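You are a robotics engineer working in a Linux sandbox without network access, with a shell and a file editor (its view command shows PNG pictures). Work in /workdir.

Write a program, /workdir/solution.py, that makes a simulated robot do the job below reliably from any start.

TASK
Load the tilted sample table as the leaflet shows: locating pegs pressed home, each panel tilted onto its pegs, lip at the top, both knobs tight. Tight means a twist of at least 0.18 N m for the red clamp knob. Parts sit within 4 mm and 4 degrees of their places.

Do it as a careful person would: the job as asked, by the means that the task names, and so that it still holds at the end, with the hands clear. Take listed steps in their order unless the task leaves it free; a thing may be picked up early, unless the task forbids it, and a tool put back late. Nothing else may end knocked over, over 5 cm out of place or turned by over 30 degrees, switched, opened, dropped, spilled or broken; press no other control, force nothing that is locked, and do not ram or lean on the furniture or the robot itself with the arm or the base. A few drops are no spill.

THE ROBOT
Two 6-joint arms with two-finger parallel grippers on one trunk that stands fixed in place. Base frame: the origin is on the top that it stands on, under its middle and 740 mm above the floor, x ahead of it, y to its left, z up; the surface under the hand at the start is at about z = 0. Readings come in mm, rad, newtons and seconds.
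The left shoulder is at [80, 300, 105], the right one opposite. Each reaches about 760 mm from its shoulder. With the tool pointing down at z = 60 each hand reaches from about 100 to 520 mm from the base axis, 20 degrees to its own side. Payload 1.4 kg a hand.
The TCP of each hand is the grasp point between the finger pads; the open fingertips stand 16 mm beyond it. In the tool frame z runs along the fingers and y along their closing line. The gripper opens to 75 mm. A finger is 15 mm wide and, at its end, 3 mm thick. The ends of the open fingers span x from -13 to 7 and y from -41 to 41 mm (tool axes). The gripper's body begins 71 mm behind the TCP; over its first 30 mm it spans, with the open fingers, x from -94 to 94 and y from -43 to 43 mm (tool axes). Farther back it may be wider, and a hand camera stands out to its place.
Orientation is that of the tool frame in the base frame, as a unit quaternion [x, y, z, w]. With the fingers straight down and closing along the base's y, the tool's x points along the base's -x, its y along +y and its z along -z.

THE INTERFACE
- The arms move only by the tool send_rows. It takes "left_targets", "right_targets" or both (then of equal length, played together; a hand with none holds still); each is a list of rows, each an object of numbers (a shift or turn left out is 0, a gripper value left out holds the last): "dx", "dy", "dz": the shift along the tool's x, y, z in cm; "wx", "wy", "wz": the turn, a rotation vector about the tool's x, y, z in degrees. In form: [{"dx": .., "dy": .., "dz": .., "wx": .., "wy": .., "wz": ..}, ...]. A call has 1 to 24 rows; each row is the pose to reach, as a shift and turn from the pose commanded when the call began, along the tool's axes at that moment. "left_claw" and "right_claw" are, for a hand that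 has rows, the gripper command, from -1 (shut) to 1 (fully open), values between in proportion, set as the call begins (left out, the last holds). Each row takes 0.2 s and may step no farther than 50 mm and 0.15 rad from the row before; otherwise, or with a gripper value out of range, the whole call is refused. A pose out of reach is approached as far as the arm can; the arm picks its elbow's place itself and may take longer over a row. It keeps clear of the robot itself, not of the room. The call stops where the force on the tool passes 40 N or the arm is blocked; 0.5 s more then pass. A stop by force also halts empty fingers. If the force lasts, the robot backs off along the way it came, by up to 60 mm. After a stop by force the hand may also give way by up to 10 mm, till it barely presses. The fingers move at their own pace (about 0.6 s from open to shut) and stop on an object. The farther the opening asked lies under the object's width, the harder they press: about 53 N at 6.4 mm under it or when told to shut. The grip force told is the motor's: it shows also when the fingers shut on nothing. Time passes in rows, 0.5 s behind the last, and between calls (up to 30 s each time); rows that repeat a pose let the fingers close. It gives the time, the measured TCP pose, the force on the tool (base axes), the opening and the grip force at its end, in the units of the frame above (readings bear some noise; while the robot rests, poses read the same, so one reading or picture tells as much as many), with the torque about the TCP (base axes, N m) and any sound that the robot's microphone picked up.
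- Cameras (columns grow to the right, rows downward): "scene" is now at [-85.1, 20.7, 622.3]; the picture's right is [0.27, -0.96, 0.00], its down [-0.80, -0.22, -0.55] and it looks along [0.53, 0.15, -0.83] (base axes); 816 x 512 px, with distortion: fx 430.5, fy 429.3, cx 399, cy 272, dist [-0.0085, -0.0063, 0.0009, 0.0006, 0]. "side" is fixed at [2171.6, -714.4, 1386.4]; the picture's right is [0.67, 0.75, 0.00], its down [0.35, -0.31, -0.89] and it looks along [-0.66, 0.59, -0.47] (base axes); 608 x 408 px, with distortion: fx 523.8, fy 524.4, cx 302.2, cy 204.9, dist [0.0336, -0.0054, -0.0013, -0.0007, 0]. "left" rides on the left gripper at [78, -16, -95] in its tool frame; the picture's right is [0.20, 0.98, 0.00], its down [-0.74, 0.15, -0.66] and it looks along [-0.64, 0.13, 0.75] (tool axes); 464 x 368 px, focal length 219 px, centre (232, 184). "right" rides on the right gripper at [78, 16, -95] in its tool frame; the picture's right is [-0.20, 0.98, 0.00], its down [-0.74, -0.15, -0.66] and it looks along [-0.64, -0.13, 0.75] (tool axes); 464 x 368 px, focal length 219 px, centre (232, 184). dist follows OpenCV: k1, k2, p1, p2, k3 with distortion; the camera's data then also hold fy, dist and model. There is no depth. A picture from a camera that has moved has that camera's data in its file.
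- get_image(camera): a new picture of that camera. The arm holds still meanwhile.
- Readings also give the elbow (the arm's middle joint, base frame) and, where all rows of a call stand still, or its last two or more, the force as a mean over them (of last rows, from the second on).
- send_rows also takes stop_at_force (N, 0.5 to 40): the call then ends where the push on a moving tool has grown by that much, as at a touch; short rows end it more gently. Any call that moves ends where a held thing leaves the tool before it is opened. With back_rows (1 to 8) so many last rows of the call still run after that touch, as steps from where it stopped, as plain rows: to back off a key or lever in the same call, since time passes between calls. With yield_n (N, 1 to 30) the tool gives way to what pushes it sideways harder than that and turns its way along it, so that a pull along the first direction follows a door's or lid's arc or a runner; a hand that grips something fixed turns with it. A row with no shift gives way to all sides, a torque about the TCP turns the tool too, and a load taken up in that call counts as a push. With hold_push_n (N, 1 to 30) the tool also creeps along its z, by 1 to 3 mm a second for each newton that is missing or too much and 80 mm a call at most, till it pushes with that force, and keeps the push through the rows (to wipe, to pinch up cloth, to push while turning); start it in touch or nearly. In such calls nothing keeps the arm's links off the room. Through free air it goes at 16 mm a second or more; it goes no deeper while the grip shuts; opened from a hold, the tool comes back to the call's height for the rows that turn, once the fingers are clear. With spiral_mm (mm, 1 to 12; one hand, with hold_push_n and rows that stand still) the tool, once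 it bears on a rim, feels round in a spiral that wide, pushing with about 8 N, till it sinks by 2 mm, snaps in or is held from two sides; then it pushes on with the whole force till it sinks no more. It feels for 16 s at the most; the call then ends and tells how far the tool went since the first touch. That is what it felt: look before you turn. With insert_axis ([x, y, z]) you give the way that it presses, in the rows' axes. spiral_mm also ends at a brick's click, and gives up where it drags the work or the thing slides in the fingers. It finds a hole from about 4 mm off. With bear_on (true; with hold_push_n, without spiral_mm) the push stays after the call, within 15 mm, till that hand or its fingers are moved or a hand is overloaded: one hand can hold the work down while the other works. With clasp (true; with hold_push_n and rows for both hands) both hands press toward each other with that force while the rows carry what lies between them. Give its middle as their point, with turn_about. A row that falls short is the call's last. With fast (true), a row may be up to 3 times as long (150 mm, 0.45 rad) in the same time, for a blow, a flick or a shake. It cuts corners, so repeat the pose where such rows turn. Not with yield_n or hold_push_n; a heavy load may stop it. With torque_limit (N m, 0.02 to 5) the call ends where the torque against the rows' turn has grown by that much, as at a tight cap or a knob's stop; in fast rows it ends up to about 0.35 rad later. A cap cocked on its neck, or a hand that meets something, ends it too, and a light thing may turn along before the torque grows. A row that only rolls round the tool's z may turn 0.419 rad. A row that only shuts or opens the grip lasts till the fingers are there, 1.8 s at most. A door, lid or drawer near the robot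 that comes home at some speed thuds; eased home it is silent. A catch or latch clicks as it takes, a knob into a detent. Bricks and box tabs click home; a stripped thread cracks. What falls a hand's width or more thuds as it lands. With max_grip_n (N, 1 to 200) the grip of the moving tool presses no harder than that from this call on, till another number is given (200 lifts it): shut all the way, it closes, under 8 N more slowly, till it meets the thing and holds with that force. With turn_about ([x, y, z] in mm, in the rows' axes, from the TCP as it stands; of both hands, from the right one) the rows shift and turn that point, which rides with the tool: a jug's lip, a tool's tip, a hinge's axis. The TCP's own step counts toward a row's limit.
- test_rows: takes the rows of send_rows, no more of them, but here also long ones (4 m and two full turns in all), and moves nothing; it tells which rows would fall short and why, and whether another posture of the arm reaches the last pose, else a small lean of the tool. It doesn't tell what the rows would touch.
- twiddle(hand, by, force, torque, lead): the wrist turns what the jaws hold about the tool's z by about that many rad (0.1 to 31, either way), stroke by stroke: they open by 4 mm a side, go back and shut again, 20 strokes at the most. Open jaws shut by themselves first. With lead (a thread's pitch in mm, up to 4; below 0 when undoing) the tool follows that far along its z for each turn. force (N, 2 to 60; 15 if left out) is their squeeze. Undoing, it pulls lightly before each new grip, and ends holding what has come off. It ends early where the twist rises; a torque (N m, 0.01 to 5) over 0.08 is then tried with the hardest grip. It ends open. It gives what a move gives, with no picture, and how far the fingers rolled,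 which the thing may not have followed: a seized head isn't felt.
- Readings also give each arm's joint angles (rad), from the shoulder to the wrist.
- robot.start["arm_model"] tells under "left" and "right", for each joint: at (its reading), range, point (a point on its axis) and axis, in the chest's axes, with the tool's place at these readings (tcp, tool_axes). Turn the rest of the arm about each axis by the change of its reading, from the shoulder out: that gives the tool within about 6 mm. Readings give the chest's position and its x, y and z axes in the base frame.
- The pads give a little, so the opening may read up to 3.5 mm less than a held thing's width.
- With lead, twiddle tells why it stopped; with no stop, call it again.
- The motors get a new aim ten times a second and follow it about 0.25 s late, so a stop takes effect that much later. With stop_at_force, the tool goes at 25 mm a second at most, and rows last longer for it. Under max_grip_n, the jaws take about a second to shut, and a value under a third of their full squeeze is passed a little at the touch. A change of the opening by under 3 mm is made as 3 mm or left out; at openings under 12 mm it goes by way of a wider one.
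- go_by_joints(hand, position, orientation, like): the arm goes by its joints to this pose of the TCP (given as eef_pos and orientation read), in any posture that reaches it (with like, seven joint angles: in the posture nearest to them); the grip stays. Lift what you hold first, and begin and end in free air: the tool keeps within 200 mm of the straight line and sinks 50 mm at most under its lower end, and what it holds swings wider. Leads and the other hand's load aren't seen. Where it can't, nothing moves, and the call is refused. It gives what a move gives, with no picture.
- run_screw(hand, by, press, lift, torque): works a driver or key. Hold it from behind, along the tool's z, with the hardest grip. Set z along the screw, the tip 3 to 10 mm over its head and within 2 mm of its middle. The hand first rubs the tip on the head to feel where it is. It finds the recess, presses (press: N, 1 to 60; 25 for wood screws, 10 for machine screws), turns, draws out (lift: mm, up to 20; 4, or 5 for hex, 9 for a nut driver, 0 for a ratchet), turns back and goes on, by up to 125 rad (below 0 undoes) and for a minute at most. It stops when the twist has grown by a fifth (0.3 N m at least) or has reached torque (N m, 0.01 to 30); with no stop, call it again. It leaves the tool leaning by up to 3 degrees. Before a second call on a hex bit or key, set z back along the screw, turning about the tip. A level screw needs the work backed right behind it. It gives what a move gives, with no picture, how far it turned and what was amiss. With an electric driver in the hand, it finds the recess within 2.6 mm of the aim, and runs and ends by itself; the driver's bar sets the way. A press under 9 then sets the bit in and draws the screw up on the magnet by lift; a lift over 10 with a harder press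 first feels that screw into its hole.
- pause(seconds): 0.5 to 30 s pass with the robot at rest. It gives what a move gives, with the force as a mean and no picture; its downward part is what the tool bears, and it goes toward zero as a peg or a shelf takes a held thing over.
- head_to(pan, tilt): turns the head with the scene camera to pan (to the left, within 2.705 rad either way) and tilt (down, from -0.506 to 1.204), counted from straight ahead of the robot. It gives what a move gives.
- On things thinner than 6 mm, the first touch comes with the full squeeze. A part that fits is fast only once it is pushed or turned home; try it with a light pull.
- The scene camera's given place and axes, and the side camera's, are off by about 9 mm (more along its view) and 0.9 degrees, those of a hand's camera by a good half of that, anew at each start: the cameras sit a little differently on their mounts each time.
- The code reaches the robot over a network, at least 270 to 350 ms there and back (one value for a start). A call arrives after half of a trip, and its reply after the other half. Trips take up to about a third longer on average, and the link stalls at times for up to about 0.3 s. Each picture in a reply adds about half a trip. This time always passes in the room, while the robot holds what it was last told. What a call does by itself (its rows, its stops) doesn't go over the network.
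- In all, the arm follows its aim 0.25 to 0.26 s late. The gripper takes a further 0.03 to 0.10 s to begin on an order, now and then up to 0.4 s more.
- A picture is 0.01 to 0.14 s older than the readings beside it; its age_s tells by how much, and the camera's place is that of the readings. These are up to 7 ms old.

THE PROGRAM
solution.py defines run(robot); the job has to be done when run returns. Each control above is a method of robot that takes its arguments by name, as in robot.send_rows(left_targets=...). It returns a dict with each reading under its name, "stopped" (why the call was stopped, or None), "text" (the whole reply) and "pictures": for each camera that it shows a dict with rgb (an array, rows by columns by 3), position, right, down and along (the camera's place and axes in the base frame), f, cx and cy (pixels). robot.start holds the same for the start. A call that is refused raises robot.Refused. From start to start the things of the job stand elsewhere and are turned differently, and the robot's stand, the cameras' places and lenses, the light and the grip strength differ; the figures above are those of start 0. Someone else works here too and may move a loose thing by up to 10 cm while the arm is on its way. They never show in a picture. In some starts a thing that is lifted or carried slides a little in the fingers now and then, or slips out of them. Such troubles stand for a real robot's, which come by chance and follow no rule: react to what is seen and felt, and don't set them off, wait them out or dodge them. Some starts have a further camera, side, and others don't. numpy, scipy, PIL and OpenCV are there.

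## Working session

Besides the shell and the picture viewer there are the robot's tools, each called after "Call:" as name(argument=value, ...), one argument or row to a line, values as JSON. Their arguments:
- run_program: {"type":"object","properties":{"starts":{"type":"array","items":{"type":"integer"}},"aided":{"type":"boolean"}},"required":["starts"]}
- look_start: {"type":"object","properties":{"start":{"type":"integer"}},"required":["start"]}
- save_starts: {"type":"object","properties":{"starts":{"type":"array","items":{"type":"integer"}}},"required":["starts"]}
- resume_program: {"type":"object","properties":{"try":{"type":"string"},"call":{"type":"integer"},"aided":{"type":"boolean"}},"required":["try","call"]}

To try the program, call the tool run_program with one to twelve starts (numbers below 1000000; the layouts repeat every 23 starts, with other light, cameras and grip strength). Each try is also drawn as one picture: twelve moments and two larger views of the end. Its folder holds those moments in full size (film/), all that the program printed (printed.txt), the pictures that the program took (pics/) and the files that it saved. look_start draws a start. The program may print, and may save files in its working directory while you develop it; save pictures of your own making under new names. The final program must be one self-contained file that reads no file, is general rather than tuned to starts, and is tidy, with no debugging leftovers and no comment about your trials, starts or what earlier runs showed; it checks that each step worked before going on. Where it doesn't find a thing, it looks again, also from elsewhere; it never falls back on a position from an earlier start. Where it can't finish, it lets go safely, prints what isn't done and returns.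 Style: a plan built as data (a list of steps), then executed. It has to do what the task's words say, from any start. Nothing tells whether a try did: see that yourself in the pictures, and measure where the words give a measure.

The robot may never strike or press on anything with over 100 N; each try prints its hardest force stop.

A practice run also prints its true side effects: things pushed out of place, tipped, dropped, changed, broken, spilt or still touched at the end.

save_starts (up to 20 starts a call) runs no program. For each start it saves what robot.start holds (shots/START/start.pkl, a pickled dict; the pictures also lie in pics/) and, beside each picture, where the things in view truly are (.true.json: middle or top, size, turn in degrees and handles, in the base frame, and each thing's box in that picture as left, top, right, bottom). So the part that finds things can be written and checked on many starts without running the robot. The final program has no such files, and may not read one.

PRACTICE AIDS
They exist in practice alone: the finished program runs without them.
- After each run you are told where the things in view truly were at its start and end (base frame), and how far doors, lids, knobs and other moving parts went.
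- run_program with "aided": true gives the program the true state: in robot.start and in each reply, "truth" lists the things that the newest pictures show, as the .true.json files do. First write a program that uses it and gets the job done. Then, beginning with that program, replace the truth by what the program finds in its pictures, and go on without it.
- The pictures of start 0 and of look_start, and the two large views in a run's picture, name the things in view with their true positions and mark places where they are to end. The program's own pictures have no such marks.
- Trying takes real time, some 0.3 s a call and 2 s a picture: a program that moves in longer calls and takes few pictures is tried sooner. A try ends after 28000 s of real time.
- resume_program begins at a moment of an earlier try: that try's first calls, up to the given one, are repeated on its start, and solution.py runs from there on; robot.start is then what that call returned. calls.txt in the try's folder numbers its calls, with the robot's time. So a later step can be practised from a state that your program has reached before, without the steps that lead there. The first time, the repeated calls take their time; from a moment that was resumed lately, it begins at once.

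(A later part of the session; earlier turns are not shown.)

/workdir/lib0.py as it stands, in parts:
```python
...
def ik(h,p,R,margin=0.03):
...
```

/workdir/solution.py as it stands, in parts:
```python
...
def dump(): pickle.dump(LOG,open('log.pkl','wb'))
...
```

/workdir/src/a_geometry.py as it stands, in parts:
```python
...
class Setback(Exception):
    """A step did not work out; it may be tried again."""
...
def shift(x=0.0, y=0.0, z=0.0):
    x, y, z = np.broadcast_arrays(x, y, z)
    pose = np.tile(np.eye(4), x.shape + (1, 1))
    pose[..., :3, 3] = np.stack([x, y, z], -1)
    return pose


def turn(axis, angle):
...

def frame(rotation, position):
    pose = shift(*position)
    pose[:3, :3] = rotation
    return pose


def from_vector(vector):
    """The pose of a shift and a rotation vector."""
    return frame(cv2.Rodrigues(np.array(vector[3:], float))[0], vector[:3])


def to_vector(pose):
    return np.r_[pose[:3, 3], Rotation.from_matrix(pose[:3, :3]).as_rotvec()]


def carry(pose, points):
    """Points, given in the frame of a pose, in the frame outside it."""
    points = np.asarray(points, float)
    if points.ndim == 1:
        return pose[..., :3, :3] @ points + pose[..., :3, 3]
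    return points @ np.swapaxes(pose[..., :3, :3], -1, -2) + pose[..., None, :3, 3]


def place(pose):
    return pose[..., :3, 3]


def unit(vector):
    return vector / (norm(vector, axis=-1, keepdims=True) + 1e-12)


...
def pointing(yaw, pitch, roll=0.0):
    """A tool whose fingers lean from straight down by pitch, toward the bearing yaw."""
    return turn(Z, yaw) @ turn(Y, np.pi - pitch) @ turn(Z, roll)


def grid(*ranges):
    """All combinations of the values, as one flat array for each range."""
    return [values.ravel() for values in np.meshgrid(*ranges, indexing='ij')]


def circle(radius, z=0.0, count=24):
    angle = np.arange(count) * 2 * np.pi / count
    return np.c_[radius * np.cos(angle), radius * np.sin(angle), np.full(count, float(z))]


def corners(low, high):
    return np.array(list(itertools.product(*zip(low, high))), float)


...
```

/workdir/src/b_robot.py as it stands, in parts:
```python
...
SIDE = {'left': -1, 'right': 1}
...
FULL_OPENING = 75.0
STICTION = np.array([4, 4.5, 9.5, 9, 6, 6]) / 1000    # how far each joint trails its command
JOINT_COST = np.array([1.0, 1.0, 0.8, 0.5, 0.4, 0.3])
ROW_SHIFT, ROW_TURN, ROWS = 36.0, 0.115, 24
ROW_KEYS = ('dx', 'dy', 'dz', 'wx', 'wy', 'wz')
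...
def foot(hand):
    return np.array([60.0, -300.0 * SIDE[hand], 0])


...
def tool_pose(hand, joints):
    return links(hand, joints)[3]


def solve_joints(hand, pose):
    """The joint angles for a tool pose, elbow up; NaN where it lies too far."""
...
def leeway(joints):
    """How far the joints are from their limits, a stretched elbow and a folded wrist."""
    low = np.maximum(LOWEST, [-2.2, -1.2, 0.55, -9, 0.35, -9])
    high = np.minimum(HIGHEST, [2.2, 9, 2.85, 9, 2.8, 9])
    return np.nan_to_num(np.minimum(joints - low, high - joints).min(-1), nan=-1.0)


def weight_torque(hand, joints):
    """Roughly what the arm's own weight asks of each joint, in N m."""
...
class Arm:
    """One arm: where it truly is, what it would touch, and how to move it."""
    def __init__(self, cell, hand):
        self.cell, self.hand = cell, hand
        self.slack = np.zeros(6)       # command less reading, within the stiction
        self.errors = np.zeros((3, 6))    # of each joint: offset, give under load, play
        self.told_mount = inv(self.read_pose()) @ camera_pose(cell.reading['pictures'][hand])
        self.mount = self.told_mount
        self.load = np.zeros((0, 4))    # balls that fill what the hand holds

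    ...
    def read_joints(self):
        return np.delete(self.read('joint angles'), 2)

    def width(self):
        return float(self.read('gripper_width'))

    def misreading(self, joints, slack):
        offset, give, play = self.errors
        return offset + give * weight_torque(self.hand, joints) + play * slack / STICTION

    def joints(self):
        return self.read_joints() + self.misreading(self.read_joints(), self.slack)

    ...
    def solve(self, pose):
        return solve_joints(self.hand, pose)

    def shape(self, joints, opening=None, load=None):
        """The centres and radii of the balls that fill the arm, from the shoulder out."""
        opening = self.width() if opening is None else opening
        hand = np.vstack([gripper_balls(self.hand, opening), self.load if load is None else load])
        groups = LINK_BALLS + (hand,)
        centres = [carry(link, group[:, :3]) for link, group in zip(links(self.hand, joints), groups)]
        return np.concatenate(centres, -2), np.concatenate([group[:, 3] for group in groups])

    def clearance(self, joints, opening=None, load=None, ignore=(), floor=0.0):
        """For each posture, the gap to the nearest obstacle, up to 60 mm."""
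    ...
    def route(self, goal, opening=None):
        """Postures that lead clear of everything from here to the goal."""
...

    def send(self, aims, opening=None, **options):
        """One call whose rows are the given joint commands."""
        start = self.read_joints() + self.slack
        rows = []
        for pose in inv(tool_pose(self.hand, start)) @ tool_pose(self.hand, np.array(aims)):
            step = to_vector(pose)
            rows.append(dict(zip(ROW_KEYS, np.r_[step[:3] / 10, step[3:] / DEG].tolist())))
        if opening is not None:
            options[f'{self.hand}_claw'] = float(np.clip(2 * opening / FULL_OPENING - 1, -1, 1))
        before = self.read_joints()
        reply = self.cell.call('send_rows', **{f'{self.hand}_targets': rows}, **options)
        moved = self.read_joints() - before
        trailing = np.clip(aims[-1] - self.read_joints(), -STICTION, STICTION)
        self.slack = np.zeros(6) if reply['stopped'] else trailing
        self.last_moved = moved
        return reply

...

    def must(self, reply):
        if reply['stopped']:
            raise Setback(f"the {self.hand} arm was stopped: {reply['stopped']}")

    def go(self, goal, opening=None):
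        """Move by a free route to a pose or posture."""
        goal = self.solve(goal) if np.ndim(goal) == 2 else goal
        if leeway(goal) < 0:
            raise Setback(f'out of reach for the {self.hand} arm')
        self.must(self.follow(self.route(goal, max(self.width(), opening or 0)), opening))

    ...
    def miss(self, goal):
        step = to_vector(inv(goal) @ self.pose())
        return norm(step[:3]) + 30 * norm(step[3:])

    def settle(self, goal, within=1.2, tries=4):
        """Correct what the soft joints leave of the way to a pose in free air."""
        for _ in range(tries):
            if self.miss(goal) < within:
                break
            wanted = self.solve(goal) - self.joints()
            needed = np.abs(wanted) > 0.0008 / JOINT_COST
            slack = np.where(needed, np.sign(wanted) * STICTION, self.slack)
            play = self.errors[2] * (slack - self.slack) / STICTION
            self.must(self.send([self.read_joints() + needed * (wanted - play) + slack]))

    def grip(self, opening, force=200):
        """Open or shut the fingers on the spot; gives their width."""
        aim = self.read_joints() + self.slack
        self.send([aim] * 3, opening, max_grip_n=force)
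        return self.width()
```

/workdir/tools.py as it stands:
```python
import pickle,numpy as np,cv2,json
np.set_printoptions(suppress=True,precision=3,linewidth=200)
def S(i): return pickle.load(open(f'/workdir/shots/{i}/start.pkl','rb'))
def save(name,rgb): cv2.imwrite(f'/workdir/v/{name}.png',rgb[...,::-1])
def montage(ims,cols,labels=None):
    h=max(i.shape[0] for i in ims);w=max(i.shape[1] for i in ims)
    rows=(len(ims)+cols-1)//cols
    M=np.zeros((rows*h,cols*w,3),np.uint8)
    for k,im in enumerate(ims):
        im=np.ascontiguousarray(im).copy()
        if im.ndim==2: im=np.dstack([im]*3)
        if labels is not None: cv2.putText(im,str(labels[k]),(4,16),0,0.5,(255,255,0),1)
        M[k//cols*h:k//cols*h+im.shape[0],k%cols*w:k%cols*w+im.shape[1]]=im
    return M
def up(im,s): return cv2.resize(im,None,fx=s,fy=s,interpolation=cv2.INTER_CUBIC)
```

```bash
cd /workdir && python3 - <<'E'
from lib0 import *
for run in ('008_start12','009_start3'):
    L=pickle.load(open(f'runs/{run}/log.pkl','rb'))
    for h in('left','right'):
        try: D_=[l for l in L if l[0]==h]
        except Exception as e: print(e);continue
        if not D_ or len(D_[0])<9: print(run,'other format');continue
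        print(run,h)
        big=[(l[2]-l[1],l[2]-ik(h,*l[4],-1)) for l in D_]
        dq=np.array([b[0] for b in big]);e=np.array([b[1] for b in big])*1000
        for j in range(6):
            p=dq[:,j]>.03;m=dq[:,j]<-.03
            print(j,'+',e[p,j].round(0),'-',e[m,j].round(0))
E
```

```text
008_start12 other format
008_start12 other format
009_start3 left
0 + [15. 10. -0.  8.  9.] - [-11.  -3.  -2.  -2. -10.]
1 + [6. 5. 5. 4. 9.] - [-8. -1. -3. -3. -2.]
2 + [11.  5. 11. 11. 10. 10. -0.] - [ -4. -12.  -8.  -7. -11. -10.]
3 + [ 9.  7.  6. 11.] - [-12. -12. -14. -12.  -7. -13. -12.  -6.]
4 + [-2. 22. 16.  7. 12. -6. -1.] - [-8. -7. -6. -1.]
5 + [10.  8.  6.  7.  3.  3.] - [-9. -7. -2.]
009_start3 right
0 + [ 4. -8. 11.  5.  3.] - [ 6. -1. -8. -6.  2.  7. 11.]
1 + [ 7. -0.  4. -1.  2.  2.] - [-1.  2. -1. -3. -2. -2.]
2 + [ 5.  9. 13.  7.  9.  7. 13.] - [-17.  -9.  -8.  -3.  -8. -10.]
3 + [ 5. 13.  6.  9. 12.  9.] - [ -2. -15.  -9.  -6. -16. -11. -12.]
4 + [ 8. 10.  5. 13. -5.  9.] - [ -7. -13. -10.  -3.  -5.   4.]
5 + [9. 8. 8. 7. 4.] - [-13.  -7.  -6.  -5.  -5.  -8.  -3.]
```

```bash
cd /workdir/src && python3 - <<'E'
s=open('b_robot.py').read()
a=s.index("    def send(self, aims");b=s.index("    def must(self")
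s=s[:a]+'''    def send(self, aims, opening=None, heading=None, learn=0.4, **options):
        """One call whose rows are the given joint commands."""
        rows = []
        for pose in inv(tool_pose(self.hand, self.aim)) @ tool_pose(self.hand, np.array(aims)):
            step = to_vector(pose)
            rows.append(dict(zip(ROW_KEYS, np.r_[step[:3] / 10, step[3:] / DEG].tolist())))
        if opening is not None:
            options[f'{self.hand}_claw'] = float(np.clip(2 * opening / FULL_OPENING - 1, -1, 1))
        before = self.read_joints()
        reply = self.cell.call('send_rows', **{f'{self.hand}_targets': rows}, **options)
        after = self.read_joints()
        moved = np.abs(after - before) > 0.0015
        self.heading = np.where(moved, np.sign(after - before) if heading is None else heading, self.heading)
        lead = aims[-1] - after
        usual = np.where(moved, self.heading * STICTION, np.clip(lead, -STICTION, STICTION))
        self.aim = after if reply['stopped'] else aims[-1] + learn * (usual - lead)
        return reply

    def follow(self, postures, opening=None, pace=1.0, **options):
        """Move through true postures, easing in and out and leading each joint by its stiction."""
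        way = np.array([self.joints()] + list(postures))
        way = np.vstack([way[:1]] + [np.linspace(a, b, 13)[1:] for a, b in zip(way, way[1:])])
        poses = tool_pose(self.hand, way)
        turns = Rotation.from_matrix((inv(poses[:-1]) @ poses[1:])[:, :3, :3]).magnitude()
        effort = np.maximum(norm(np.diff(place(poses), axis=0), axis=-1) / ROW_SHIFT, turns / ROW_TURN)
        effort = np.maximum(effort, np.abs(np.diff(way, axis=0)).max(-1) / 0.2)
        along = np.r_[0, np.cumsum(effort / pace + 1e-9)]
        calls = int(along[-1] / (ROWS - 3)) + 1
        count = int(np.ceil(along[-1] / calls)) + 2
        speed = np.minimum(np.minimum(np.arange(1, count + 1), np.arange(count, 0, -1)) / 3, 1)
        last = way[0]
        for call in range(calls):
            aims, heading, slack = [], self.heading, self.slack()
            for at in (call + np.cumsum(speed) / speed.sum()) * along[-1] / calls:
                posture = np.array([np.interp(at, along, column) for column in way.T])
                slack = np.clip(slack + 12 * (posture - last), -STICTION, STICTION)
                heading = np.where(np.abs(slack) >= STICTION, np.sign(slack), heading)
                aims.append(posture - self.misreading(posture, heading) + slack)
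                last = posture
            reply = self.send(aims, opening, heading, **options)
            if reply['stopped']:
                break
        return reply

'''+s[b:]
a=s.index("            needed = np.abs(wanted)");b=s.index("    def grip(")
s=s[:a]+'''            needed = np.abs(wanted) > 0.0008 / JOINT_COST
            heading = np.where(needed, np.sign(wanted), self.heading)
            wanted -= self.errors[2] * (heading - self.heading)
            aim = np.where(needed, self.read_joints() + wanted + heading * STICTION, self.aim)
            self.must(self.send([aim], heading=heading, learn=0.8))

'''+s[b:]
s=s.replace('''        aim = self.read_joints() + self.slack
        self.send([aim] * 3, opening, max_grip_n=force)''','''        self.send([self.aim] * 3, opening, learn=0, max_grip_n=force)''')
s=s.replace('''        self.slack = np.zeros(6)       # command less reading, within the stiction
''','''        self.aim = self.read_joints()     # the joint command that stands
        self.heading = np.zeros(6)        # the way each joint went last
''')
s=s.replace('''    def misreading(self, joints, slack):
        offset, give, play = self.errors
        return offset + give * weight_torque(self.hand, joints) + play * slack / STICTION
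''','''    def slack(self):
        return np.clip(self.aim - self.read_joints(), -STICTION, STICTION)

    def misreading(self, joints, heading):
        offset, give, play = self.errors
        return offset + give * weight_torque(self.hand, joints) + play * heading
''').replace("self.misreading(self.read_joints(), self.slack)","self.misreading(self.read_joints(), self.heading)")
open('b_robot.py','w').write(s)
E
cat > c_camera.py <<'E'
# ---------------------------------------------------------------- the hand cameras

MOUNT_DOUBT = np.array([4, 4, 4, 0.01, 0.01, 0.01])


def camera_pose(picture):
    u, _, v = np.linalg.svd(np.c_[picture['right'], picture['down'], picture['along']])
    return frame(u @ v, picture['position'])


def finger_outline(side, opening):
    """Points around one finger, in the tool frame."""
    profile = [(6, 16, 3), (-6, 16, 3), (6, -45, 25), (-55, -35, 20), (-92, -50, 25), (6, -60, 27)]
    return np.array([(x, side * (opening / 2 + out), z) for x, z, thick in profile for out in (0, thick)])


@dataclass
class Edges:
    """Points on the outlines of a thing, each with the way its edge runs.

    Seen from the camera the thing lies to the left of that way. The contrast is
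    1 where it is darker than what lies beside it, -1 where brighter, 0 where unknown.
    """
    points: np.ndarray
    runs: np.ndarray
    contrast: np.ndarray

    @staticmethod
    def join(parts):
        return Edges(*(np.concatenate([getattr(part, name) for part in parts])
                       for name in ('points', 'runs', 'contrast')))

    @staticmethod
    def line(start, end, count, contrast=0):
        start, end = np.asarray(start, float), np.asarray(end, float)
        share = 0.08 + 0.84 * (np.arange(count)[:, None] + 0.5) / count
        return Edges(start + share * (end - start), np.tile(unit(end - start), (count, 1)), np.full(count, contrast))

    @staticmethod
    def rings(centres, radius, count, contrast=0):
        rim = circle(1, count=count)
        points = (np.asarray(centres, float)[:, None] + radius * rim).reshape(-1, 3)
        return Edges(points, np.tile(np.cross([0, 0, 1], rim), (len(centres), 1)), np.full(len(points), contrast))

    def only(self, keep):
        return Edges(self.points[keep], self.runs[keep], self.contrast[keep])


@dataclass
class Fit:
    """A pose found from edges, how well they fix it, and how many of them agree."""
    pose: np.ndarray
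    information: np.ndarray
    agreeing: int
    share: float


class View:
    """One picture of a hand camera."""

    def __init__(self, arm):
        picture = arm.cell.robot.get_image(camera=arm.hand)['pictures'][arm.hand]
        self.arm, self.heading, self.opening = arm, arm.heading, arm.width()
        self.rgb = cv2.GaussianBlur(np.asarray(picture['rgb'], np.float32), (0, 0), 0.6)
        self.focal, self.centre = picture['f'], np.array([picture['cx'], picture['cy']])
        self.read = solve_joints(arm.hand, camera_pose(picture) @ inv(arm.told_mount))
        self.free = np.ones(self.rgb.shape[:2], np.uint8)
        for side in (-1, 1):
            self.cover(carry(self.tool(), finger_outline(side, self.opening)), 6 if arm.sightings else 20)
        self.cover(carry(self.tool(), corners([-94, -60, -72], [9, 60, -58])), 6)

    def tool(self):
        return tool_pose(self.arm.hand, self.read + self.arm.misreading(self.read, self.heading))

    def camera(self):
        return self.tool() @ self.arm.mount

    def flatten(self, seen):
        return seen[..., :2] / np.maximum(seen[..., 2:], 1) * self.focal + self.centre

    def project(self, points):
        return self.flatten(carry(inv(self.camera()), points))

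    def rays(self, pixels):
        pixels = (np.asarray(pixels, float) - self.centre) / self.focal
        return np.concatenate([pixels, np.ones_like(pixels[..., :1])], -1) @ self.camera()[:3, :3].T

    def on_level(self, pixels, height):
        """Where the rays through pixels meet a level plane."""
        eye, rays = place(self.camera()), self.rays(pixels)
        return eye + rays * (height - eye[Z]) / np.minimum(rays[..., Z:], -1e-3)

    def silhouette(self, points, margin=0):
        """The mask of the convex body around points."""
        seen = carry(inv(self.camera()), points)
        mask = np.zeros(self.free.shape, np.uint8)
        if (seen[:, Z] > 5).sum() > 2:
            hull = cv2.convexHull(np.round(self.flatten(seen[seen[:, Z] > 5])).astype(np.int32))
            cv2.fillConvexPoly(mask, hull, 1)
            if margin:
                cv2.polylines(mask, [hull], True, 1, 2 * margin)
        return mask

    def cover(self, points, margin=3):
        self.free = self.free & (1 - self.silhouette(points, margin))

    def sample(self, image, pixels):
        return cv2.remap(image, pixels[..., 0].astype(np.float32), pixels[..., 1].astype(np.float32),
                         cv2.INTER_LINEAR, borderMode=cv2.BORDER_REPLICATE)

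    def shows(self, pixels, free=None):
        free = self.free if free is None else free
        inside = np.all((pixels > 3) & (pixels < np.array(free.shape[::-1]) - 4), -1)
        column, row = np.moveaxis(np.where(inside[..., None], pixels, 0).astype(int), -1, 0)
        return inside & (free[row, column] > 0)

    def seek_edges(self, image, pixels, normals, contrast, reach):
        """Along each normal, the offset of the likeliest edge and its strength."""
        steps = np.arange(-reach - 1.5, reach + 1.6, 0.5)
        profile = np.atleast_3d(self.sample(image, pixels[:, None] + normals[:, None] * steps[:, None]))
        slope = (profile[:, 4:] + profile[:, 3:-1] - profile[:, 1:-3] - profile[:, :-4]) / 3
        steps, grey = steps[2:-2], slope.mean(-1)
        any_change = np.sqrt((slope ** 2).mean(-1) + 2 * ((slope - grey[..., None]) ** 2).mean(-1))
        strength = np.where(contrast[:, None] == 0, any_change, grey * contrast[:, None])
        peak = (strength[:, 1:-1] >= strength[:, 2:]) & (strength[:, 1:-1] >= strength[:, :-2])
        merit = np.sqrt(np.maximum(strength, 0)) * np.exp(-0.5 * (steps / reach) ** 2)
        best, each = np.argmax(merit[:, 1:-1] * peak, 1) + 1, np.arange(len(pixels))
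        before, at, after = (strength[each, best + k] for k in (-1, 0, 1))
        offset = steps[best] + 0.5 * np.clip(0.5 * (before - after) / np.minimum(before - 2 * at + after, -1e-3), -0.5, 0.5)
        return offset, np.where(peak[each, best - 1], at, 0)

    def fit(self, edges_of, pose, doubt, reaches=(6, 4, 3, 2, 2), image=None, free=None):
        """Move a pose, as far as its doubt allows, till the thing's edges lie on those in the picture."""
        image = self.rgb if image is None else image
        camera = self.camera()
        first = seen = inv(camera) @ pose
        prior = np.diag(1 / np.asarray(doubt, float) ** 2)
        for reach in reaches:
            edges = edges_of(place(inv(seen)))
            points = carry(seen, edges.points)
            edges = edges.only((points[:, Z] > 20) & self.shows(self.flatten(points), free))
            if len(edges.points) < 6:
                return Fit(pose, np.zeros((6, 6)), 0, 0.0)
            pixels = self.flatten(carry(seen, edges.points))
            runs = unit(self.flatten(carry(seen, edges.points + 0.1 * edges.runs)) - pixels)
            normals = np.c_[-runs[:, 1], runs[:, 0]]
            offset, strength = self.seek_edges(image, pixels, normals, edges.contrast, reach)
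            found = pixels + normals * offset[:, None]
            for _ in range(4):
                points = carry(seen, edges.points)
                misfit = ((found - self.flatten(points)) * normals).sum(-1)
                slope = np.c_[normals, -(normals * points[:, :2]).sum(-1) / points[:, Z]] * self.focal / points[:, Z:]
                slope = slope @ seen[:3, :3]
                slope = np.c_[slope, np.cross(edges.points, slope)]
                weight = (strength > 3) * np.clip(strength / 15, 0, 1) / (1 + (misfit / (0.25 * reach)) ** 2)
                information = slope.T @ (slope * weight[:, None])
                pull = slope.T @ (weight * misfit) - prior @ to_vector(inv(first) @ seen)
                seen = seen @ from_vector(np.linalg.solve(information + prior, pull))
        agree = (strength > 3) & (np.abs(misfit) < 1)
        return Fit(camera @ seen, information, int(agree.sum()), float(agree.mean()))


def viewpoint(arm, target, distance, toward, roll=0.0, aside=(0.0, 0.0), spread=1.0):
    """A free posture from which the camera sees the target, about along a direction."""
    yaw, pitch, rolls, far = grid(np.arange(-180, 180, 15) * DEG, np.arange(0, 75, 7) * DEG,
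                                  np.arange(-180, 180, 15) * DEG, distance * np.array([0.85, 1, 1.15]))
    tools = pointing(yaw, pitch, rolls)
    cameras = tools @ arm.mount
    sight = cameras[:, :3, :3] @ unit(np.array([aside[0], aside[1] - 0.45, 1]))
    astray = np.arccos(np.clip(sight @ unit(np.asarray(toward, float)), -1, 1))
    tools[:, :3, 3] = target - sight * far[:, None] - place(cameras)
    joints = arm.solve(tools)
    cost = (astray * 4 / spread + 3 * np.abs(np.log(far / distance)) + 0.3 * np.abs(joints[:, 4] - np.pi / 2)
            + 0.5 * np.abs(joints[:, 5] - roll) + 0.1 * norm((joints - arm.joints()) * JOINT_COST, axis=-1))
    return first_free(arm, joints, cost, 30)


def first_free(arm, joints, cost, gap, **options):
    """The cheapest of the postures that is within reach and keeps the gap."""
    order = np.flatnonzero(leeway(joints) > 0.05)
    order = order[np.argsort(cost[order])]
    for start in range(0, min(len(order), 1200), 40):
        batch = joints[order[start:start + 40]]
        free = arm.clearance(batch, **options) >= gap
        if free.any():
            return batch[free.argmax()]
    raise Setback(f'no free posture for the {arm.hand} arm')


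E
cat > d_table.py <<'E'
# ---------------------------------------------------------------- the sample table
# Its frame lies on the plate, in the middle of the row of holes: x runs along the row
# to the robot's right, y up the slope, z out of the plate.

TILT = 47 * DEG
ROW_HEIGHT = 60.0
SLOT_PITCH = 126.0
HOLES = np.array([-157.0, -95, -31, 31, 95, 157])
HOLE_RADIUS = 4.0
RAILS = SLOT_PITCH * np.array([-1.5, -0.5, 0.5, 1.5])
RAIL_SPANS = ((18.0, 60.3), (120.0, 158.2))
RAIL_FOOT, RAIL_TOP, RAIL_HEIGHT = 5.5, 3.5, 5.8
PLATE = np.array([[-197.0, -18.1], [197, 176.3]])
STUDS = np.array([[-SLOT_PITCH / 2, 88.5], [SLOT_PITCH / 2, 88.5]])


def table_pose(x, y, yaw):
    return shift(x, y, ROW_HEIGHT) @ turn(Z, yaw - np.pi / 2) @ turn(X, TILT)


def table_edges(eye):
    parts = [Edges.rings(np.c_[HOLES, 0 * HOLES, 0 * HOLES], HOLE_RADIUS, 12, 1)]
    (left, low), (right, high) = PLATE
    outline = [(left, low, 0), (right, low, 0), (right, high, 0), (left, high, 0)]
    parts += [Edges.line(outline[k], outline[(k + 1) % 4], count) for k, count in enumerate((40, 16, 30, 16))]
    for x, (low, high) in itertools.product(RAILS, RAIL_SPANS):
        base, top = (np.array([(x - half, low, z), (x + half, low, z), (x + half, high, z), (x - half, high, z)])
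                     for half, z in ((RAIL_FOOT, 0), (RAIL_TOP, RAIL_HEIGHT)))
        for k, count in enumerate((2, 6, 2, 6)):
            following = (k + 1) % 4
            flank_shows = np.cross(base[following] - base[k], top[k] - base[k]) @ (eye - base[k]) > 0
            rim = base if flank_shows and count == 6 else top
            parts.append(Edges.line(rim[k], rim[following], count, -1))
    return Edges.join(parts)


def spot_table(view, guess, reach):
    """A rough pose of the bare table, from the pattern of its dark holes and bright rails."""
    cell = 1.5
    xs, ys = np.arange(-210 - reach[0], 210 + reach[0], cell), np.arange(-40 - reach[1], 190 + reach[1], cell)
    pixels = view.project(carry(guess, np.dstack([*np.meshgrid(xs, ys), np.ones((len(ys), len(xs)))])))
    shown = view.shows(pixels)
    grey = cv2.GaussianBlur(np.log(view.sample(view.rgb.mean(-1), pixels) + 12), (0, 0), 1)
    closed = [cv2.morphologyEx(grey, cv2.MORPH_CLOSE, np.ones(shape)) for shape in ((1, 11), (11, 1))]
    holes = np.clip((np.minimum(*closed) - grey) / 0.5, 0, 1)
    rails = np.clip(cv2.blur(cv2.morphologyEx(grey, cv2.MORPH_TOPHAT, np.ones((1, 15))), (3, 17)) / 0.3, 0, 1)
    holes, rails = (cv2.GaussianBlur(cv2.dilate(marks * shown, np.ones((5, 5))), (0, 0), 1.5) for marks in (holes, rails))
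    bare = cv2.blur(-(is_bench(view.sample(view.rgb, pixels)) & shown).astype(np.float32), (9, 9))
    marks = [(holes, x, 0) for x in HOLES] + [(rails, x, np.mean(span)) for x in RAILS for span in RAIL_SPANS]
    inner = [(bare, x, y) for x in np.linspace(-170, 170, 5) for y in (10, 90)]
    columns, rows = (int(2 * span / cell) - 4 for span in reach)
    best = (-np.inf, None)
    for angle, wide, high in zip(*grid(np.arange(-8, 8.1) * DEG, np.linspace(0.92, 1.08, 5), np.linspace(0.88, 1.12, 5))):
        warp, score = turn(Z, angle)[:2, :2] @ np.diag([wide, high]), 0
        for image, x, y in marks + inner:
            column, row = np.round((warp @ [x, y] - reach - [xs[0], ys[0]]) / cell).astype(int)
            score = score + image[row:row + rows, column:column + columns]
        row, column = np.unravel_index(score.argmax(), score.shape)
        if score[row, column] > best[0]:
            best = (score[row, column], warp, np.array([column, row]) * cell - reach)
    points = np.array([(x, y, 0) for _, x, y in marks])
    found = view.project(carry(guess, np.c_[points[:, :2] @ best[1].T + best[2], points[:, 2]]))
    inward = inv(view.camera()) @ guess @ shift(*best[2])
    step = least_squares(lambda step: np.r_[(view.flatten(carry(inward @ from_vector(step), points)) - found).ravel(),
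                                            step[:3] / 50, step[3:] / 0.05],
                         np.zeros(6), x_scale=[1, 1, 1, 0.005, 0.005, 0.005]).x
    return view.camera() @ inward @ from_vector(step)


def is_bench(rgb):
    red, green, blue = np.moveaxis(rgb + 4, -1, 0)
    return (green > 1.22 * red) & (green > 1.05 * blue)


@dataclass
class Sighting:
    """The table as a camera saw it, with the readings of the moment."""
    read: np.ndarray
    heading: np.ndarray
    seen: np.ndarray
    weights: np.ndarray

    @staticmethod
    def of(view, fit):
        seen = inv(view.camera()) @ fit.pose
        scatter = inv(fit.information / 3 + np.diag([1e-4] * 3 + [1] * 3))
        lever = np.eye(6)
        lever[:3, 3:] = np.cross(np.eye(3), place(inv(seen)))
        scatter += lever @ np.diag([0.25] * 3 + [0.0012] * 3) ** 2 @ lever.T
        return Sighting(view.read, view.heading, seen, np.linalg.cholesky(inv(scatter)).T)


ERROR_DOUBT = np.array([[0.03, 0.03, 0.03, 0.03, 0.03, 0.03],
                        [0, 0.002, 0.003, 0.008, 0.008, 0],
                        [0.002, 0.0005, 0.0005, 0.0005, 0.001, 0.002]])


def calibrate(cell):
    """Fit the table's place, the joints' errors and the cameras' mounts to all sightings."""
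    arms = [arm for arm in cell.arms if arm.sightings]
    scale = np.r_[ERROR_DOUBT.ravel(), MOUNT_DOUBT]

    def adopt(values):
        cell.table_place = values[:3] * [100, 100, 0.2]
        for arm, own in zip(arms, values[3:].reshape(len(arms), -1) * scale):
            arm.errors, arm.mount = own[:18].reshape(3, 6), arm.told_mount @ from_vector(own[18:])

    def misfits(arm):
        read, heading, seen, weights = (np.array([getattr(each, name) for each in arm.sightings])
                                        for name in ('read', 'heading', 'seen', 'weights'))
        off = inv(tool_pose(arm.hand, read + arm.misreading(read, heading)) @ arm.mount @ seen) @ cell.table()
        off = np.c_[place(off), Rotation.from_matrix(off[:, :3, :3]).as_rotvec()]
        return np.einsum('nij,nj->ni', weights, off)

    def residuals(values):
        adopt(values)
        tamed = [off / (1 + (off ** 2).sum(-1, keepdims=True) / 60) ** 0.4 for off in map(misfits, arms)]
        return np.r_[np.concatenate(tamed).ravel(), values[3:], values[2]]

    start = [np.r_[arm.errors.ravel(), to_vector(inv(arm.told_mount) @ arm.mount)] / np.maximum(scale, 1e-9) for arm in arms]
    adopt(least_squares(residuals, np.r_[cell.table_place / [100, 100, 0.2], np.concatenate(start)], max_nfev=25).x)
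    return {arm.hand: norm(misfits(arm), axis=-1) for arm in arms}


E
cat > e_cell.py <<'E'
# ---------------------------------------------------------------- the work cell

class Cell:
    """The robot and all that it knows of its bench."""

    def __init__(self, robot):
        self.robot, self.reading = robot, robot.start
        self.chance = np.random.default_rng(0)
        self.left, self.right = self.arms = [Arm(self, hand) for hand in ('left', 'right')]
        self.table_place = None    # x, y and yaw
        self.things = {}

    def call(self, control, **arguments):
        self.reading = getattr(self.robot, control)(**arguments)
        return self.reading

    def other(self, arm):
        return self.right if arm is self.left else self.left

    def table(self):
        return table_pose(*self.table_place)

    def obstacles(self):
        yield 'mast', box(np.eye(4), [-170, -75, 0], [10, 75, 800])
        for arm in self.arms:
            yield arm.hand, box(shift(*foot(arm.hand)), [-50, -50, 0], [50, 50, 110])
        if self.table_place is not None:
            yield 'table', box(self.table(), [*PLATE[0], -90], [*PLATE[1], 6])


def park(arm):
    """Bring an arm up and aside, out of the other's way."""
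    arm.go(np.array([-0.7, -0.55, 1.75, 1.15, np.pi / 2, 0]))


def sight_table(cell, view, reach=None):
    """Find the table in a view and, where it shows well, learn from it."""
    guess = cell.table() if reach is None else spot_table(view, cell.table(), np.array(reach))
    fit = view.fit(table_edges, guess, [30] * 3 + [0.1] * 3, (8, 6, 4, 3, 2, 2))
    print('sight', view.arm.hand, fit.agreeing, round(fit.share, 2), to_vector(inv(cell.table()) @ fit.pose).round(3))
    if fit.agreeing < 90 or fit.share < 0.6:
        return False
    view.arm.sightings.append(Sighting.of(view, fit))
    print(calibrate(cell), cell.table_place)
    return True


TABLE_VIEWS = [  # distance, bearing and dip of the line of sight, roll of the wrist, place in the picture
    (300, 0, 45, 0, (0, 0)), (230, -25, 55, -80, (0.1, 0)), (190, 10, 35, -40, (-0.2, 0)),
    (260, -35, 30, 0, (0.3, -0.1)), (200, 0, 65, 30, (0, 0)), (240, 10, 45, 85, (0, -0.1)),
    (180, -30, 40, 60, (0, 0.1)), (330, -10, 55, 10, (-0.2, 0))]


def study_table(cell, hand):
    """Look at the table from many sides, to learn its place and the arm's errors."""
    arm = getattr(cell, hand)
    if cell.table_place is None:
        cell.table_place = np.array([385.0, 125, 0])
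    for k, (distance, bearing, dip, roll, aside) in enumerate(TABLE_VIEWS):
        target = carry(cell.table(), [0 if k == 0 else 50 * SIDE[hand], 65, 0])
        toward = turn(Z, -SIDE[hand] * bearing * DEG)[:3, :3] @ [np.cos(dip * DEG), 0, -np.sin(dip * DEG)]
        arm.go(viewpoint(arm, target, distance, toward, roll * DEG, aside))
        sight_table(cell, View(arm), [(130, 70), (30, 30), (20, 20), None][min(len(arm.sightings), 3)])
    park(arm)


E
sed -i 's/        self.load = np.zeros((0, 4))    # balls/        self.sightings = []\n&/' b_robot.py
cat > /workdir/devtail.py <<'E'

# ================= development harness (not part of the final program)
import pickle as _pk, traceback as _tb, time as _time
np.set_printoptions(suppress=True, precision=2, linewidth=200)
class _Rec:
    def __init__(s, robot, n=0):
        s.r = robot; s.start = robot.start; s.log = [('start', {}, robot.start)]; s.Refused = robot.Refused; s.n = n; s.truth = {}
    def __getattr__(s, name):
        f = getattr(s.r, name)
        def g(**kw):
            r = f(**kw); s.n += 1; s.log.append((name, kw, r)); return r
        return g
_VIEWS = []
_vinit = View.__init__
def _vi(self, arm, *a, **k):
    _vinit(self, arm, *a, **k); self.call = arm.cell.robot.n; _VIEWS.append(self)
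View.__init__ = _vi
def _freeze(cell):
    r = cell.robot; cell.robot = None
    rd = cell.reading; cell.reading = {k: v for k, v in rd.items() if k != 'pictures'}
    try: return _dumps(cell)
    finally: cell.robot = r; cell.reading = rd
import io as _io
class _P(_pk.Pickler):
    def persistent_id(s, o):
        if isinstance(o, type) and globals().get(o.__name__) is o and o.__module__ == Cell.__module__: return o.__name__
class _U(_pk.Unpickler):
    def persistent_load(s, n): return globals()[n]
def _dumps(o):
    b = _io.BytesIO(); _P(b, 2).dump(o); return b.getvalue()
def _loads(b): return _U(_io.BytesIO(b)).load()
class _Plain: pass
def _pack(o, memo):
    if id(o) in memo: return ('ref', memo[id(o)])
    if type(o).__name__ in globals() and globals()[type(o).__name__] is type(o) and type(o).__module__ == Cell.__module__:
        memo[id(o)] = len(memo)
        return ('obj', type(o).__name__, {k: _pack(v, memo) for k, v in o.__dict__.items()})
    if isinstance(o, (list, tuple)): return (type(o).__name__, [_pack(v, memo) for v in o])
    if isinstance(o, dict): return ('dict', {k: _pack(v, memo) for k, v in o.items()})
    return ('val', o)
def _unpack(p, memo):
    if p[0] == 'ref': return memo[p[1]]
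    if p[0] == 'obj':
        o = object.__new__(globals()[p[1]]); memo.append(o)
        for k, v in p[2].items(): o.__dict__[k] = _unpack(v, memo)
        return o
    if p[0] == 'list': return [_unpack(v, memo) for v in p[1]]
    if p[0] == 'tuple': return tuple(_unpack(v, memo) for v in p[1])
    if p[0] == 'dict': return {k: _unpack(v, memo) for k, v in p[1].items()}
    return p[1]
def _dumps(o): return _pk.dumps(_pack(o, {}))
def _loads(b): return _unpack(_pk.loads(b), [])
_CK = {}
def mark(cell, tag):
    _CK[cell.robot.n] = (tag, _freeze(cell)); print(f'--- {tag} call {cell.robot.n} t {cell.reading["time"]}')
def _finish(rec, cell):
    views = [dict(call=v.call, hand=v.arm.hand, read=v.read, heading=v.heading, opening=v.opening) for v in _VIEWS]
    _pk.dump(dict(log=rec.log, ck=_CK, views=views, end=_freeze(cell) if cell else None, first=rec.n - len(rec.log) + 1), open('log.pkl', 'wb'))
def run(robot):
    t0 = _time.process_time(); cell = None
    rec = _Rec(robot, _RESUME[0] if _RESUME else 0)
    try:
        if _RESUME:
            cell = _loads(_RESUME[1]); cell.robot = rec
        else:
            cell = Cell(rec)
        experiment(cell)
    except Exception:
        print(_tb.format_exc()[-1500:])
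    _finish(rec, cell)
    print('calls', rec.n, 'pictures', len(_VIEWS), 'cpu', round(_time.process_time() - t0, 1))
E
python3 - <<'E'
s=open('/workdir/devtail.py').read()
a=s.index('import io as _io');b=s.index('def _pack')
open('/workdir/devtail.py','w').write(s[:a]+s[b:])
E
cat > /workdir/build.py <<'E'
"""build.py final | build.py EXPERIMENT.py [RUN CALL]"""
import sys,glob,pickle
src=''.join(open(f).read() for f in sorted(glob.glob('/workdir/src/*.py')))
if sys.argv[1]=='final':
    open('/workdir/solution.py','w').write(src.rstrip()+'\n')
else:
    res='None'
    if len(sys.argv)>2:
        d=pickle.load(open(glob.glob(f'/workdir/runs/{sys.argv[2]}*/log.pkl')[0],'rb'));n=int(sys.argv[3])
        res=repr((n,d['ck'][n][1]))
    open('/workdir/solution.py','w').write(src+open('/workdir/devtail.py').read()+'\n'+open(sys.argv[1]).read()+f'\n_RESUME = {res}\n')
E
cat > /workdir/dev.py <<'E'
"""offline access to the program's names and to logged runs"""
import glob,pickle,sys,os
from tools import *
exec(compile(''.join(open(f).read() for f in sorted(glob.glob('/workdir/src/*.py')))+open('/workdir/devtail.py').read(),'prog','exec'))
class Fake:
    Refused=RuntimeError
    def __init__(s,start): s.start=start;s.n=0;s.next=None
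    def get_image(s,camera): return s.next
def load(run): return pickle.load(open(glob.glob(f'/workdir/runs/{int(run):03d}*/log.pkl')[0],'rb'))
def cell_of(d,call=None):
    c=_loads(d['end'] if call is None else d['ck'][call][1]);c.robot=Fake(None);return c
def entry(d,call): return d['log'][call-d['first']]
def reading_at(d,call):
    while 'time' not in entry(d,call)[2]: call-=1
    return entry(d,call)[2]
def view_of(d,cell,v):
    if isinstance(v,int): v=[w for w in d['views'] if w['call']==v][0]
    arm=getattr(cell,v['hand']);arm.heading=v['heading'];cell.reading=reading_at(d,v['call'])
    cell.robot.next=entry(d,v['call'])[2];cell.robot.n=v['call'];w=View(arm);_VIEWS.clear();w.raw=cell.robot.next['pictures'][v['hand']]['rgb'];w.truth=cell.robot.next.get('truth');return w
def dots(view,pts,s=2,col=(255,0,0),im=None,mask=False):
    if im is None:
        im=view.raw.copy()
        if mask: im[view.free==0]//=2
        im=up(im,s)
    pts=np.asarray(pts,float).reshape(-1,3);seen=carry(inv(view.camera()),pts)
    for p in (view.flatten(seen[seen[:,2]>10])+.5)*s-.5:
        if abs(p).max()<5000: cv2.circle(im,(int(round(p[0])),int(round(p[1]))),0 if s<2 else 1,col,-1)
    return im
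E
cd /workdir && cat > g.py <<'E'
from dev import *
import time
c=Cell(Fake(S(12)));c.table_place=np.array([385.,125,0])
for arm in c.arms:
    q=np.array([-0.7, -0.55, 1.75, 1.15, np.pi / 2, 0]);print(place(tool_pose(arm.hand,q)),arm.clearance(q))
    for k, (distance, bearing, dip, roll, aside) in enumerate(TABLE_VIEWS):
        t=time.time()
        target = carry(c.table(), [0 if k == 0 else 50 * SIDE[arm.hand], 65, 0])
        toward = turn(Z, -SIDE[arm.hand] * bearing * DEG)[:3, :3] @ [np.cos(dip * DEG), 0, -np.sin(dip * DEG)]
        q=viewpoint(arm, target, distance, toward, roll * DEG, aside)
        r=arm.route(q)
        print(q,place(tool_pose(arm.hand,q)),place(tool_pose(arm.hand,q)@arm.mount),len(r),round(time.time()-t,2))
E
python3 g.py
```

```text
[234.89 447.31 274.6 ] [53.]
[0.5  0.03 1.2  1.43 1.68 0.47] [336.51 147.64 274.16] [222.88 140.49 324.65] 1 0.04
[ 0.72 -0.08  1.7   1.15  1.89 -1.17] [352.58 162.18 207.23] [311.69 242.32 293.36] 1 0.03
[ 0.93  0.31  1.67  0.92  2.66 -0.53] [391.95 120.74 175.04] [280.09 148.69 222.15] 2 0.04
[ 0.34 -0.45  1.91  1.    1.28 -0.86] [310.8  193.75 222.77] [243.28 296.53 242.5 ] 1 0.03
[0.02 0.23 1.34 1.3  1.32 0.84] [416.99 218.27 195.51] [348.25 175.95 290.36] 1 0.03
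[ 0.33 -0.15  1.61  1.1   1.76  0.8 ] [367.09 195.11 234.04] [263.53 141.51 277.8 ] 1 0.03
[-0.23  0.09  1.8   0.93  0.76  0.44] [395.18 240.93 170.14] [296.66 254.51 245.11] 2 0.08
[-0.31 -0.35  1.73  1.45  1.04  1.09] [285.79 247.91 263.44] [235.97 213.26 372.2 ] 1 0.05
[ 234.89 -447.31  274.6 ] [53.]
[0.94 0.38 0.92 1.28 1.81 1.4 ] [328.69  76.46 263.59] [226.12 103.22 327.16] 1 0.03
[ 1.19  0.79  0.62  1.41  2.24 -1.01] [357.74  92.82 209.75] [312.78  18.37 297.56] 2 0.08
[0.93 0.56 0.94 1.03 2.   0.8 ] [397.05  87.29 194.7 ] [275.78  90.75 218.33] 2 0.08
[ 0.98  0.17  1.36  0.89  2.09 -0.  ] [361.75   0.93 239.62] [251.62 -54.82 245.99] 1 0.03
[0.65 0.64 0.75 1.39 1.52 1.44] [417.16  34.07 196.01] [348.54  74.54 290.49] 2 0.05
[0.94 0.49 0.85 1.42 2.05 1.63] [362.5   52.44 230.62] [271.98 117.79 283.63] 2 0.05
[0.57 0.26 1.52 0.69 1.26 0.94] [398.75  18.66 180.15] [296.95  -0.71 247.51] 2 0.05
[0.73 0.14 1.14 1.13 1.53 1.26] [345.14  17.63 307.12] [241.8   25.27 374.49] 1 0.03
```

```bash
cd /workdir && mkdir -p exp && cat > exp/survey.py <<'E'
SURVEY = [('left', 230, 380), ('left', 450, 430), ('right', 130, -90), ('right', 280, -20), ('right', 280, -220), ('right', 230, -400),
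          ('right', 430, -400), ('right', 450, -190), ('right', 580, -150), ('right', 600, -370)]
def experiment(cell):
    for arm in cell.arms: park(arm)
    for hand in ('left', 'right'):
        study_table(cell, hand)
    mark(cell, 'studied')
    for k, (hand, x, y) in enumerate(SURVEY):
        arm = getattr(cell, hand)
        target = np.array([x, y, 15.0]); out = unit((target - foot(hand)) * [1, 1, 0])
        q = viewpoint(arm, target, 290, out * 0.45 - [0, 0, 1])
        arm.go(q); goal = tool_pose(hand, q); m0 = arm.miss(goal); n = cell.robot.n
        if k % 3 == 0:
            arm.settle(goal); print('settle', round(m0, 1), round(arm.miss(goal), 1), cell.robot.n - n)
        View(arm)
        if k == 1: park(arm)
E
python3 build.py exp/survey.py
```

```text
(no output)
```

Call:
run_program(
  starts=[0,12],
  aided=true,
)

```text
start 0: the program ran to its end; ended at 10 s after 4 calls; force stops 0; side effects: none; picture: runs/011_start0/film.png
truly, at the start (base frame, mm): silver sample panel middle [152.0, 460.0, 41.0], turned -122.0 degrees; gold sample panel middle [440.0, 510.0, 41.0], turned -112.0 degrees; black sample panel middle [523.0, -87.0, 41.0], turned -61.0 degrees; white locating peg middle [220.0, 33.0, 10.0], turned -3.0 degrees; white locating peg middle [277.0, 3.0, 10.0], turned -16.0 degrees; white locating peg middle [238.0, -120.0, 25.0], turned -90.0 degrees; white locating peg middle [292.0, -120.0, 25.0], turned -90.0 degrees; white locating peg middle [277.0, -253.0, 10.0], turned 42.0 degrees; white locating peg middle [292.0, -172.0, 25.0], turned -90.0 degrees; red clamp knob middle [417.0, -219.0, 13.0], turned -47.0 degrees; red clamp knob middle [435.0, -332.0, 13.0], turned -76.0 degrees; peg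 block middle [265.0, -120.0, 10.0], turned -90.0 degrees; panel rest middle [152.0, 460.0, 15.0], turned -122.0 degrees; panel rest middle [523.0, -87.0, 15.0], turned -61.0 degrees; panel rest middle [440.0, 510.0, 15.0], turned -112.0 degrees; batch tag carton middle [700.0, -435.0, 45.0], turned -101.0 degrees
truly, at the end (base frame, mm): silver sample panel middle [152.0, 460.0, 41.0], turned -122.0 degrees; gold sample panel middle [440.0, 510.0, 41.0], turned -112.0 degrees; black sample panel middle [523.0, -87.0, 41.0], turned -61.0 degrees; white locating peg middle [220.0, 33.0, 10.0], turned -3.0 degrees; white locating peg middle [277.0, 3.0, 10.0], turned -16.0 degrees; white locating peg middle [238.0, -120.0, 25.0], turned -90.0 degrees; white locating peg middle [292.0, -120.0, 25.0], turned -90.0 degrees; white locating peg middle [277.0, -253.0, 10.0], turned 42.0 degrees; white locating peg middle [292.0, -172.0, 25.0], turned -90.0 degrees; red clamp knob middle [417.0, -219.0, 13.0], turned -47.0 degrees; red clamp knob middle [435.0, -332.0, 13.0], turned -76.0 degrees; peg block middle [265.0, -120.0, 10.0], turned -90.0 degrees; panel rest middle [523.0, -87.0, 15.0], turned -61.0 degrees; panel rest middle [152.0, 460.0, 15.0], turned -122.0 degrees
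Traceback (most recent call last):
  File "solution.py", line 847, in run
    experiment(cell)
    ~~~~~~~~~~^^^^^^
  File "solution.py", line 858, in experiment
    study_table(cell, hand)
    ~~~~~~~~~~~^^^^^^^^^^^^
  File "solution.py", line 787, in study_table
    sight_table(cell, View(arm), [(130, 70), (30, 30), (20, 20), None][min(len(arm.sightings), 3)])
    ~~~~~~~~~~~^^^^^^^^^^^^^^^^^^^^^^^^^^^^^^^^^^^^^^^^^^^^^^^^^^^^^^^^^^^^^^^^^^^^^^^^^^^^^^^^^^^^
  File "solution.py", line 762, in sight_table
    guess = cell.table() if reach is None else spot_table(view, cell.table(), np.array(reach))
                                               ~~~~~~~~~~^^^^^^^^^^^^^^^^^^^^^^^^^^^^^^^^^^^^^
  File "solution.py", line 657, in spot_table
    score = score + image[row:row + rows, column:column + columns]
            ~~~~~~^~~~~~~~~~~~~~~~~~~~~~~~~~~~~~~~~~~~~~~~~~~~~~~~
ValueError: operands could not be broadcast together with shapes (89,169) (89,168) 

calls 4 pictures 1 cpu 0.1

start 12: the program ran to its end; ended at 10 s after 4 calls; force stops 0; side effects: none; picture: runs/011_start12/film.png
truly, at the start (base frame, mm): silver sample panel middle [255.0, 355.0, 41.0], turned -128.0 degrees; gold sample panel middle [471.0, 330.0, 41.0], turned -99.0 degrees; black sample panel middle [504.0, -269.0, 41.0], turned -90.0 degrees; white locating peg middle [305.0, -61.0, 10.0], turned 173.0 degrees; white locating peg middle [254.0, -101.0, 10.0], turned 62.0 degrees; white locating peg middle [195.0, -205.0, 25.0], turned -79.0 degrees; white locating peg middle [369.0, -246.0, 10.0], turned 48.0 degrees; white locating peg middle [204.0, -256.0, 25.0], turned -79.0 degrees; white locating peg middle [257.0, -246.0, 25.0], turned -79.0 degrees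; red clamp knob middle [435.0, -377.0, 13.0], turned -170.0 degrees; red clamp knob middle [703.0, -395.0, 13.0], turned -41.0 degrees; panel rest middle [471.0, 330.0, 15.0], turned -99.0 degrees; panel rest middle [504.0, -269.0, 15.0], turned -90.0 degrees; panel rest middle [255.0, 355.0, 15.0], turned -128.0 degrees; peg block middle [221.0, -200.0, 10.0], turned -79.0 degrees; leaflet middle [723.0, 422.0, 133.0], turned -89.0 degrees
truly, at the end (base frame, mm): silver sample panel middle [255.0, 355.0, 41.0], turned -128.0 degrees; gold sample panel middle [471.0, 330.0, 41.0], turned -99.0 degrees; black sample panel middle [504.0, -269.0, 41.0], turned -90.0 degrees; white locating peg middle [305.0, -61.0, 10.0], turned 173.0 degrees; white locating peg middle [254.0, -101.0, 10.0], turned 62.0 degrees; white locating peg middle [195.0, -205.0, 25.0], turned -79.0 degrees; white locating peg middle [369.0, -246.0, 10.0], turned 48.0 degrees; white locating peg middle [204.0, -256.0, 25.0], turned -79.0 degrees; white locating peg middle [257.0, -246.0, 25.0], turned -79.0 degrees; red clamp knob middle [435.0, -377.0, 13.0], turned -170.0 degrees; red clamp knob middle [703.0, -395.0, 13.0], turned -41.0 degrees; panel rest middle [255.0, 355.0, 15.0], turned -128.0 degrees; panel rest middle [471.0, 330.0, 15.0], turned -99.0 degrees; peg block middle [221.0, -200.0, 10.0], turned -79.0 degrees; panel rest middle [504.0, -269.0, 15.0], turned -90.0 degrees
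Traceback (most recent call last):
  File "solution.py", line 847, in run
    experiment(cell)
    ~~~~~~~~~~^^^^^^
  File "solution.py", line 858, in experiment
    study_table(cell, hand)
    ~~~~~~~~~~~^^^^^^^^^^^^
  File "solution.py", line 787, in study_table
    sight_table(cell, View(arm), [(130, 70), (30, 30), (20, 20), None][min(len(arm.sightings), 3)])
    ~~~~~~~~~~~^^^^^^^^^^^^^^^^^^^^^^^^^^^^^^^^^^^^^^^^^^^^^^^^^^^^^^^^^^^^^^^^^^^^^^^^^^^^^^^^^^^^
  File "solution.py", line 762, in sight_table
    guess = cell.table() if reach is None else spot_table(view, cell.table(), np.array(reach))
                                               ~~~~~~~~~~^^^^^^^^^^^^^^^^^^^^^^^^^^^^^^^^^^^^^
  File "solution.py", line 657, in spot_table
    score = score + image[row:row + rows, column:column + columns]
            ~~~~~~^~~~~~~~~~~~~~~~~~~~~~~~~~~~~~~~~~~~~~~~~~~~~~~~
ValueError: operands could not be broadcast together with shapes (89,169) (89,168) 

calls 4 pictures 1 cpu 0.1
```

```bash
cd /workdir && sed -i 's/np.arange(-210 - reach\[0\], 210 + reach\[0\], cell), np.arange(-40 - reach\[1\], 190 + reach\[1\], cell)/np.arange(-235 - reach[0], 235 + reach[0], cell), np.arange(-35 - reach[1], 195 + reach[1], cell)/' src/d_table.py && cat > g.py <<'E'
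from dev import *
ims=[]
for r in ('011_start0','011_start12'):
    d=pickle.load(open(f'runs/{r}/log.pkl','rb'));c=cell_of(d);v=view_of(d,c,d['views'][0])
    g=spot_table(v,c.table(),np.array([130,70]))
    im=dots(v,carry(g,table_edges(place(inv(g)@v.camera())).points),mask=True)
    sight_table(c,v,(130,70));g=c.table()
    ims.append(dots(v,carry(g,table_edges(place(inv(g)@v.camera())).points),im=im,col=(0,255,255)))
save('m',montage(ims,2))
E
python3 g.py; python3 build.py exp/survey.py
```

```text
sight left 60 0.45 [-76.4  -45.16  50.08  -0.02  -0.1   -0.03]
sight left 191 0.96 [75.83 -4.    2.73 -0.03 -0.01  0.04]
{'left': array([0.3])} [389.82  61.27   0.02]
```

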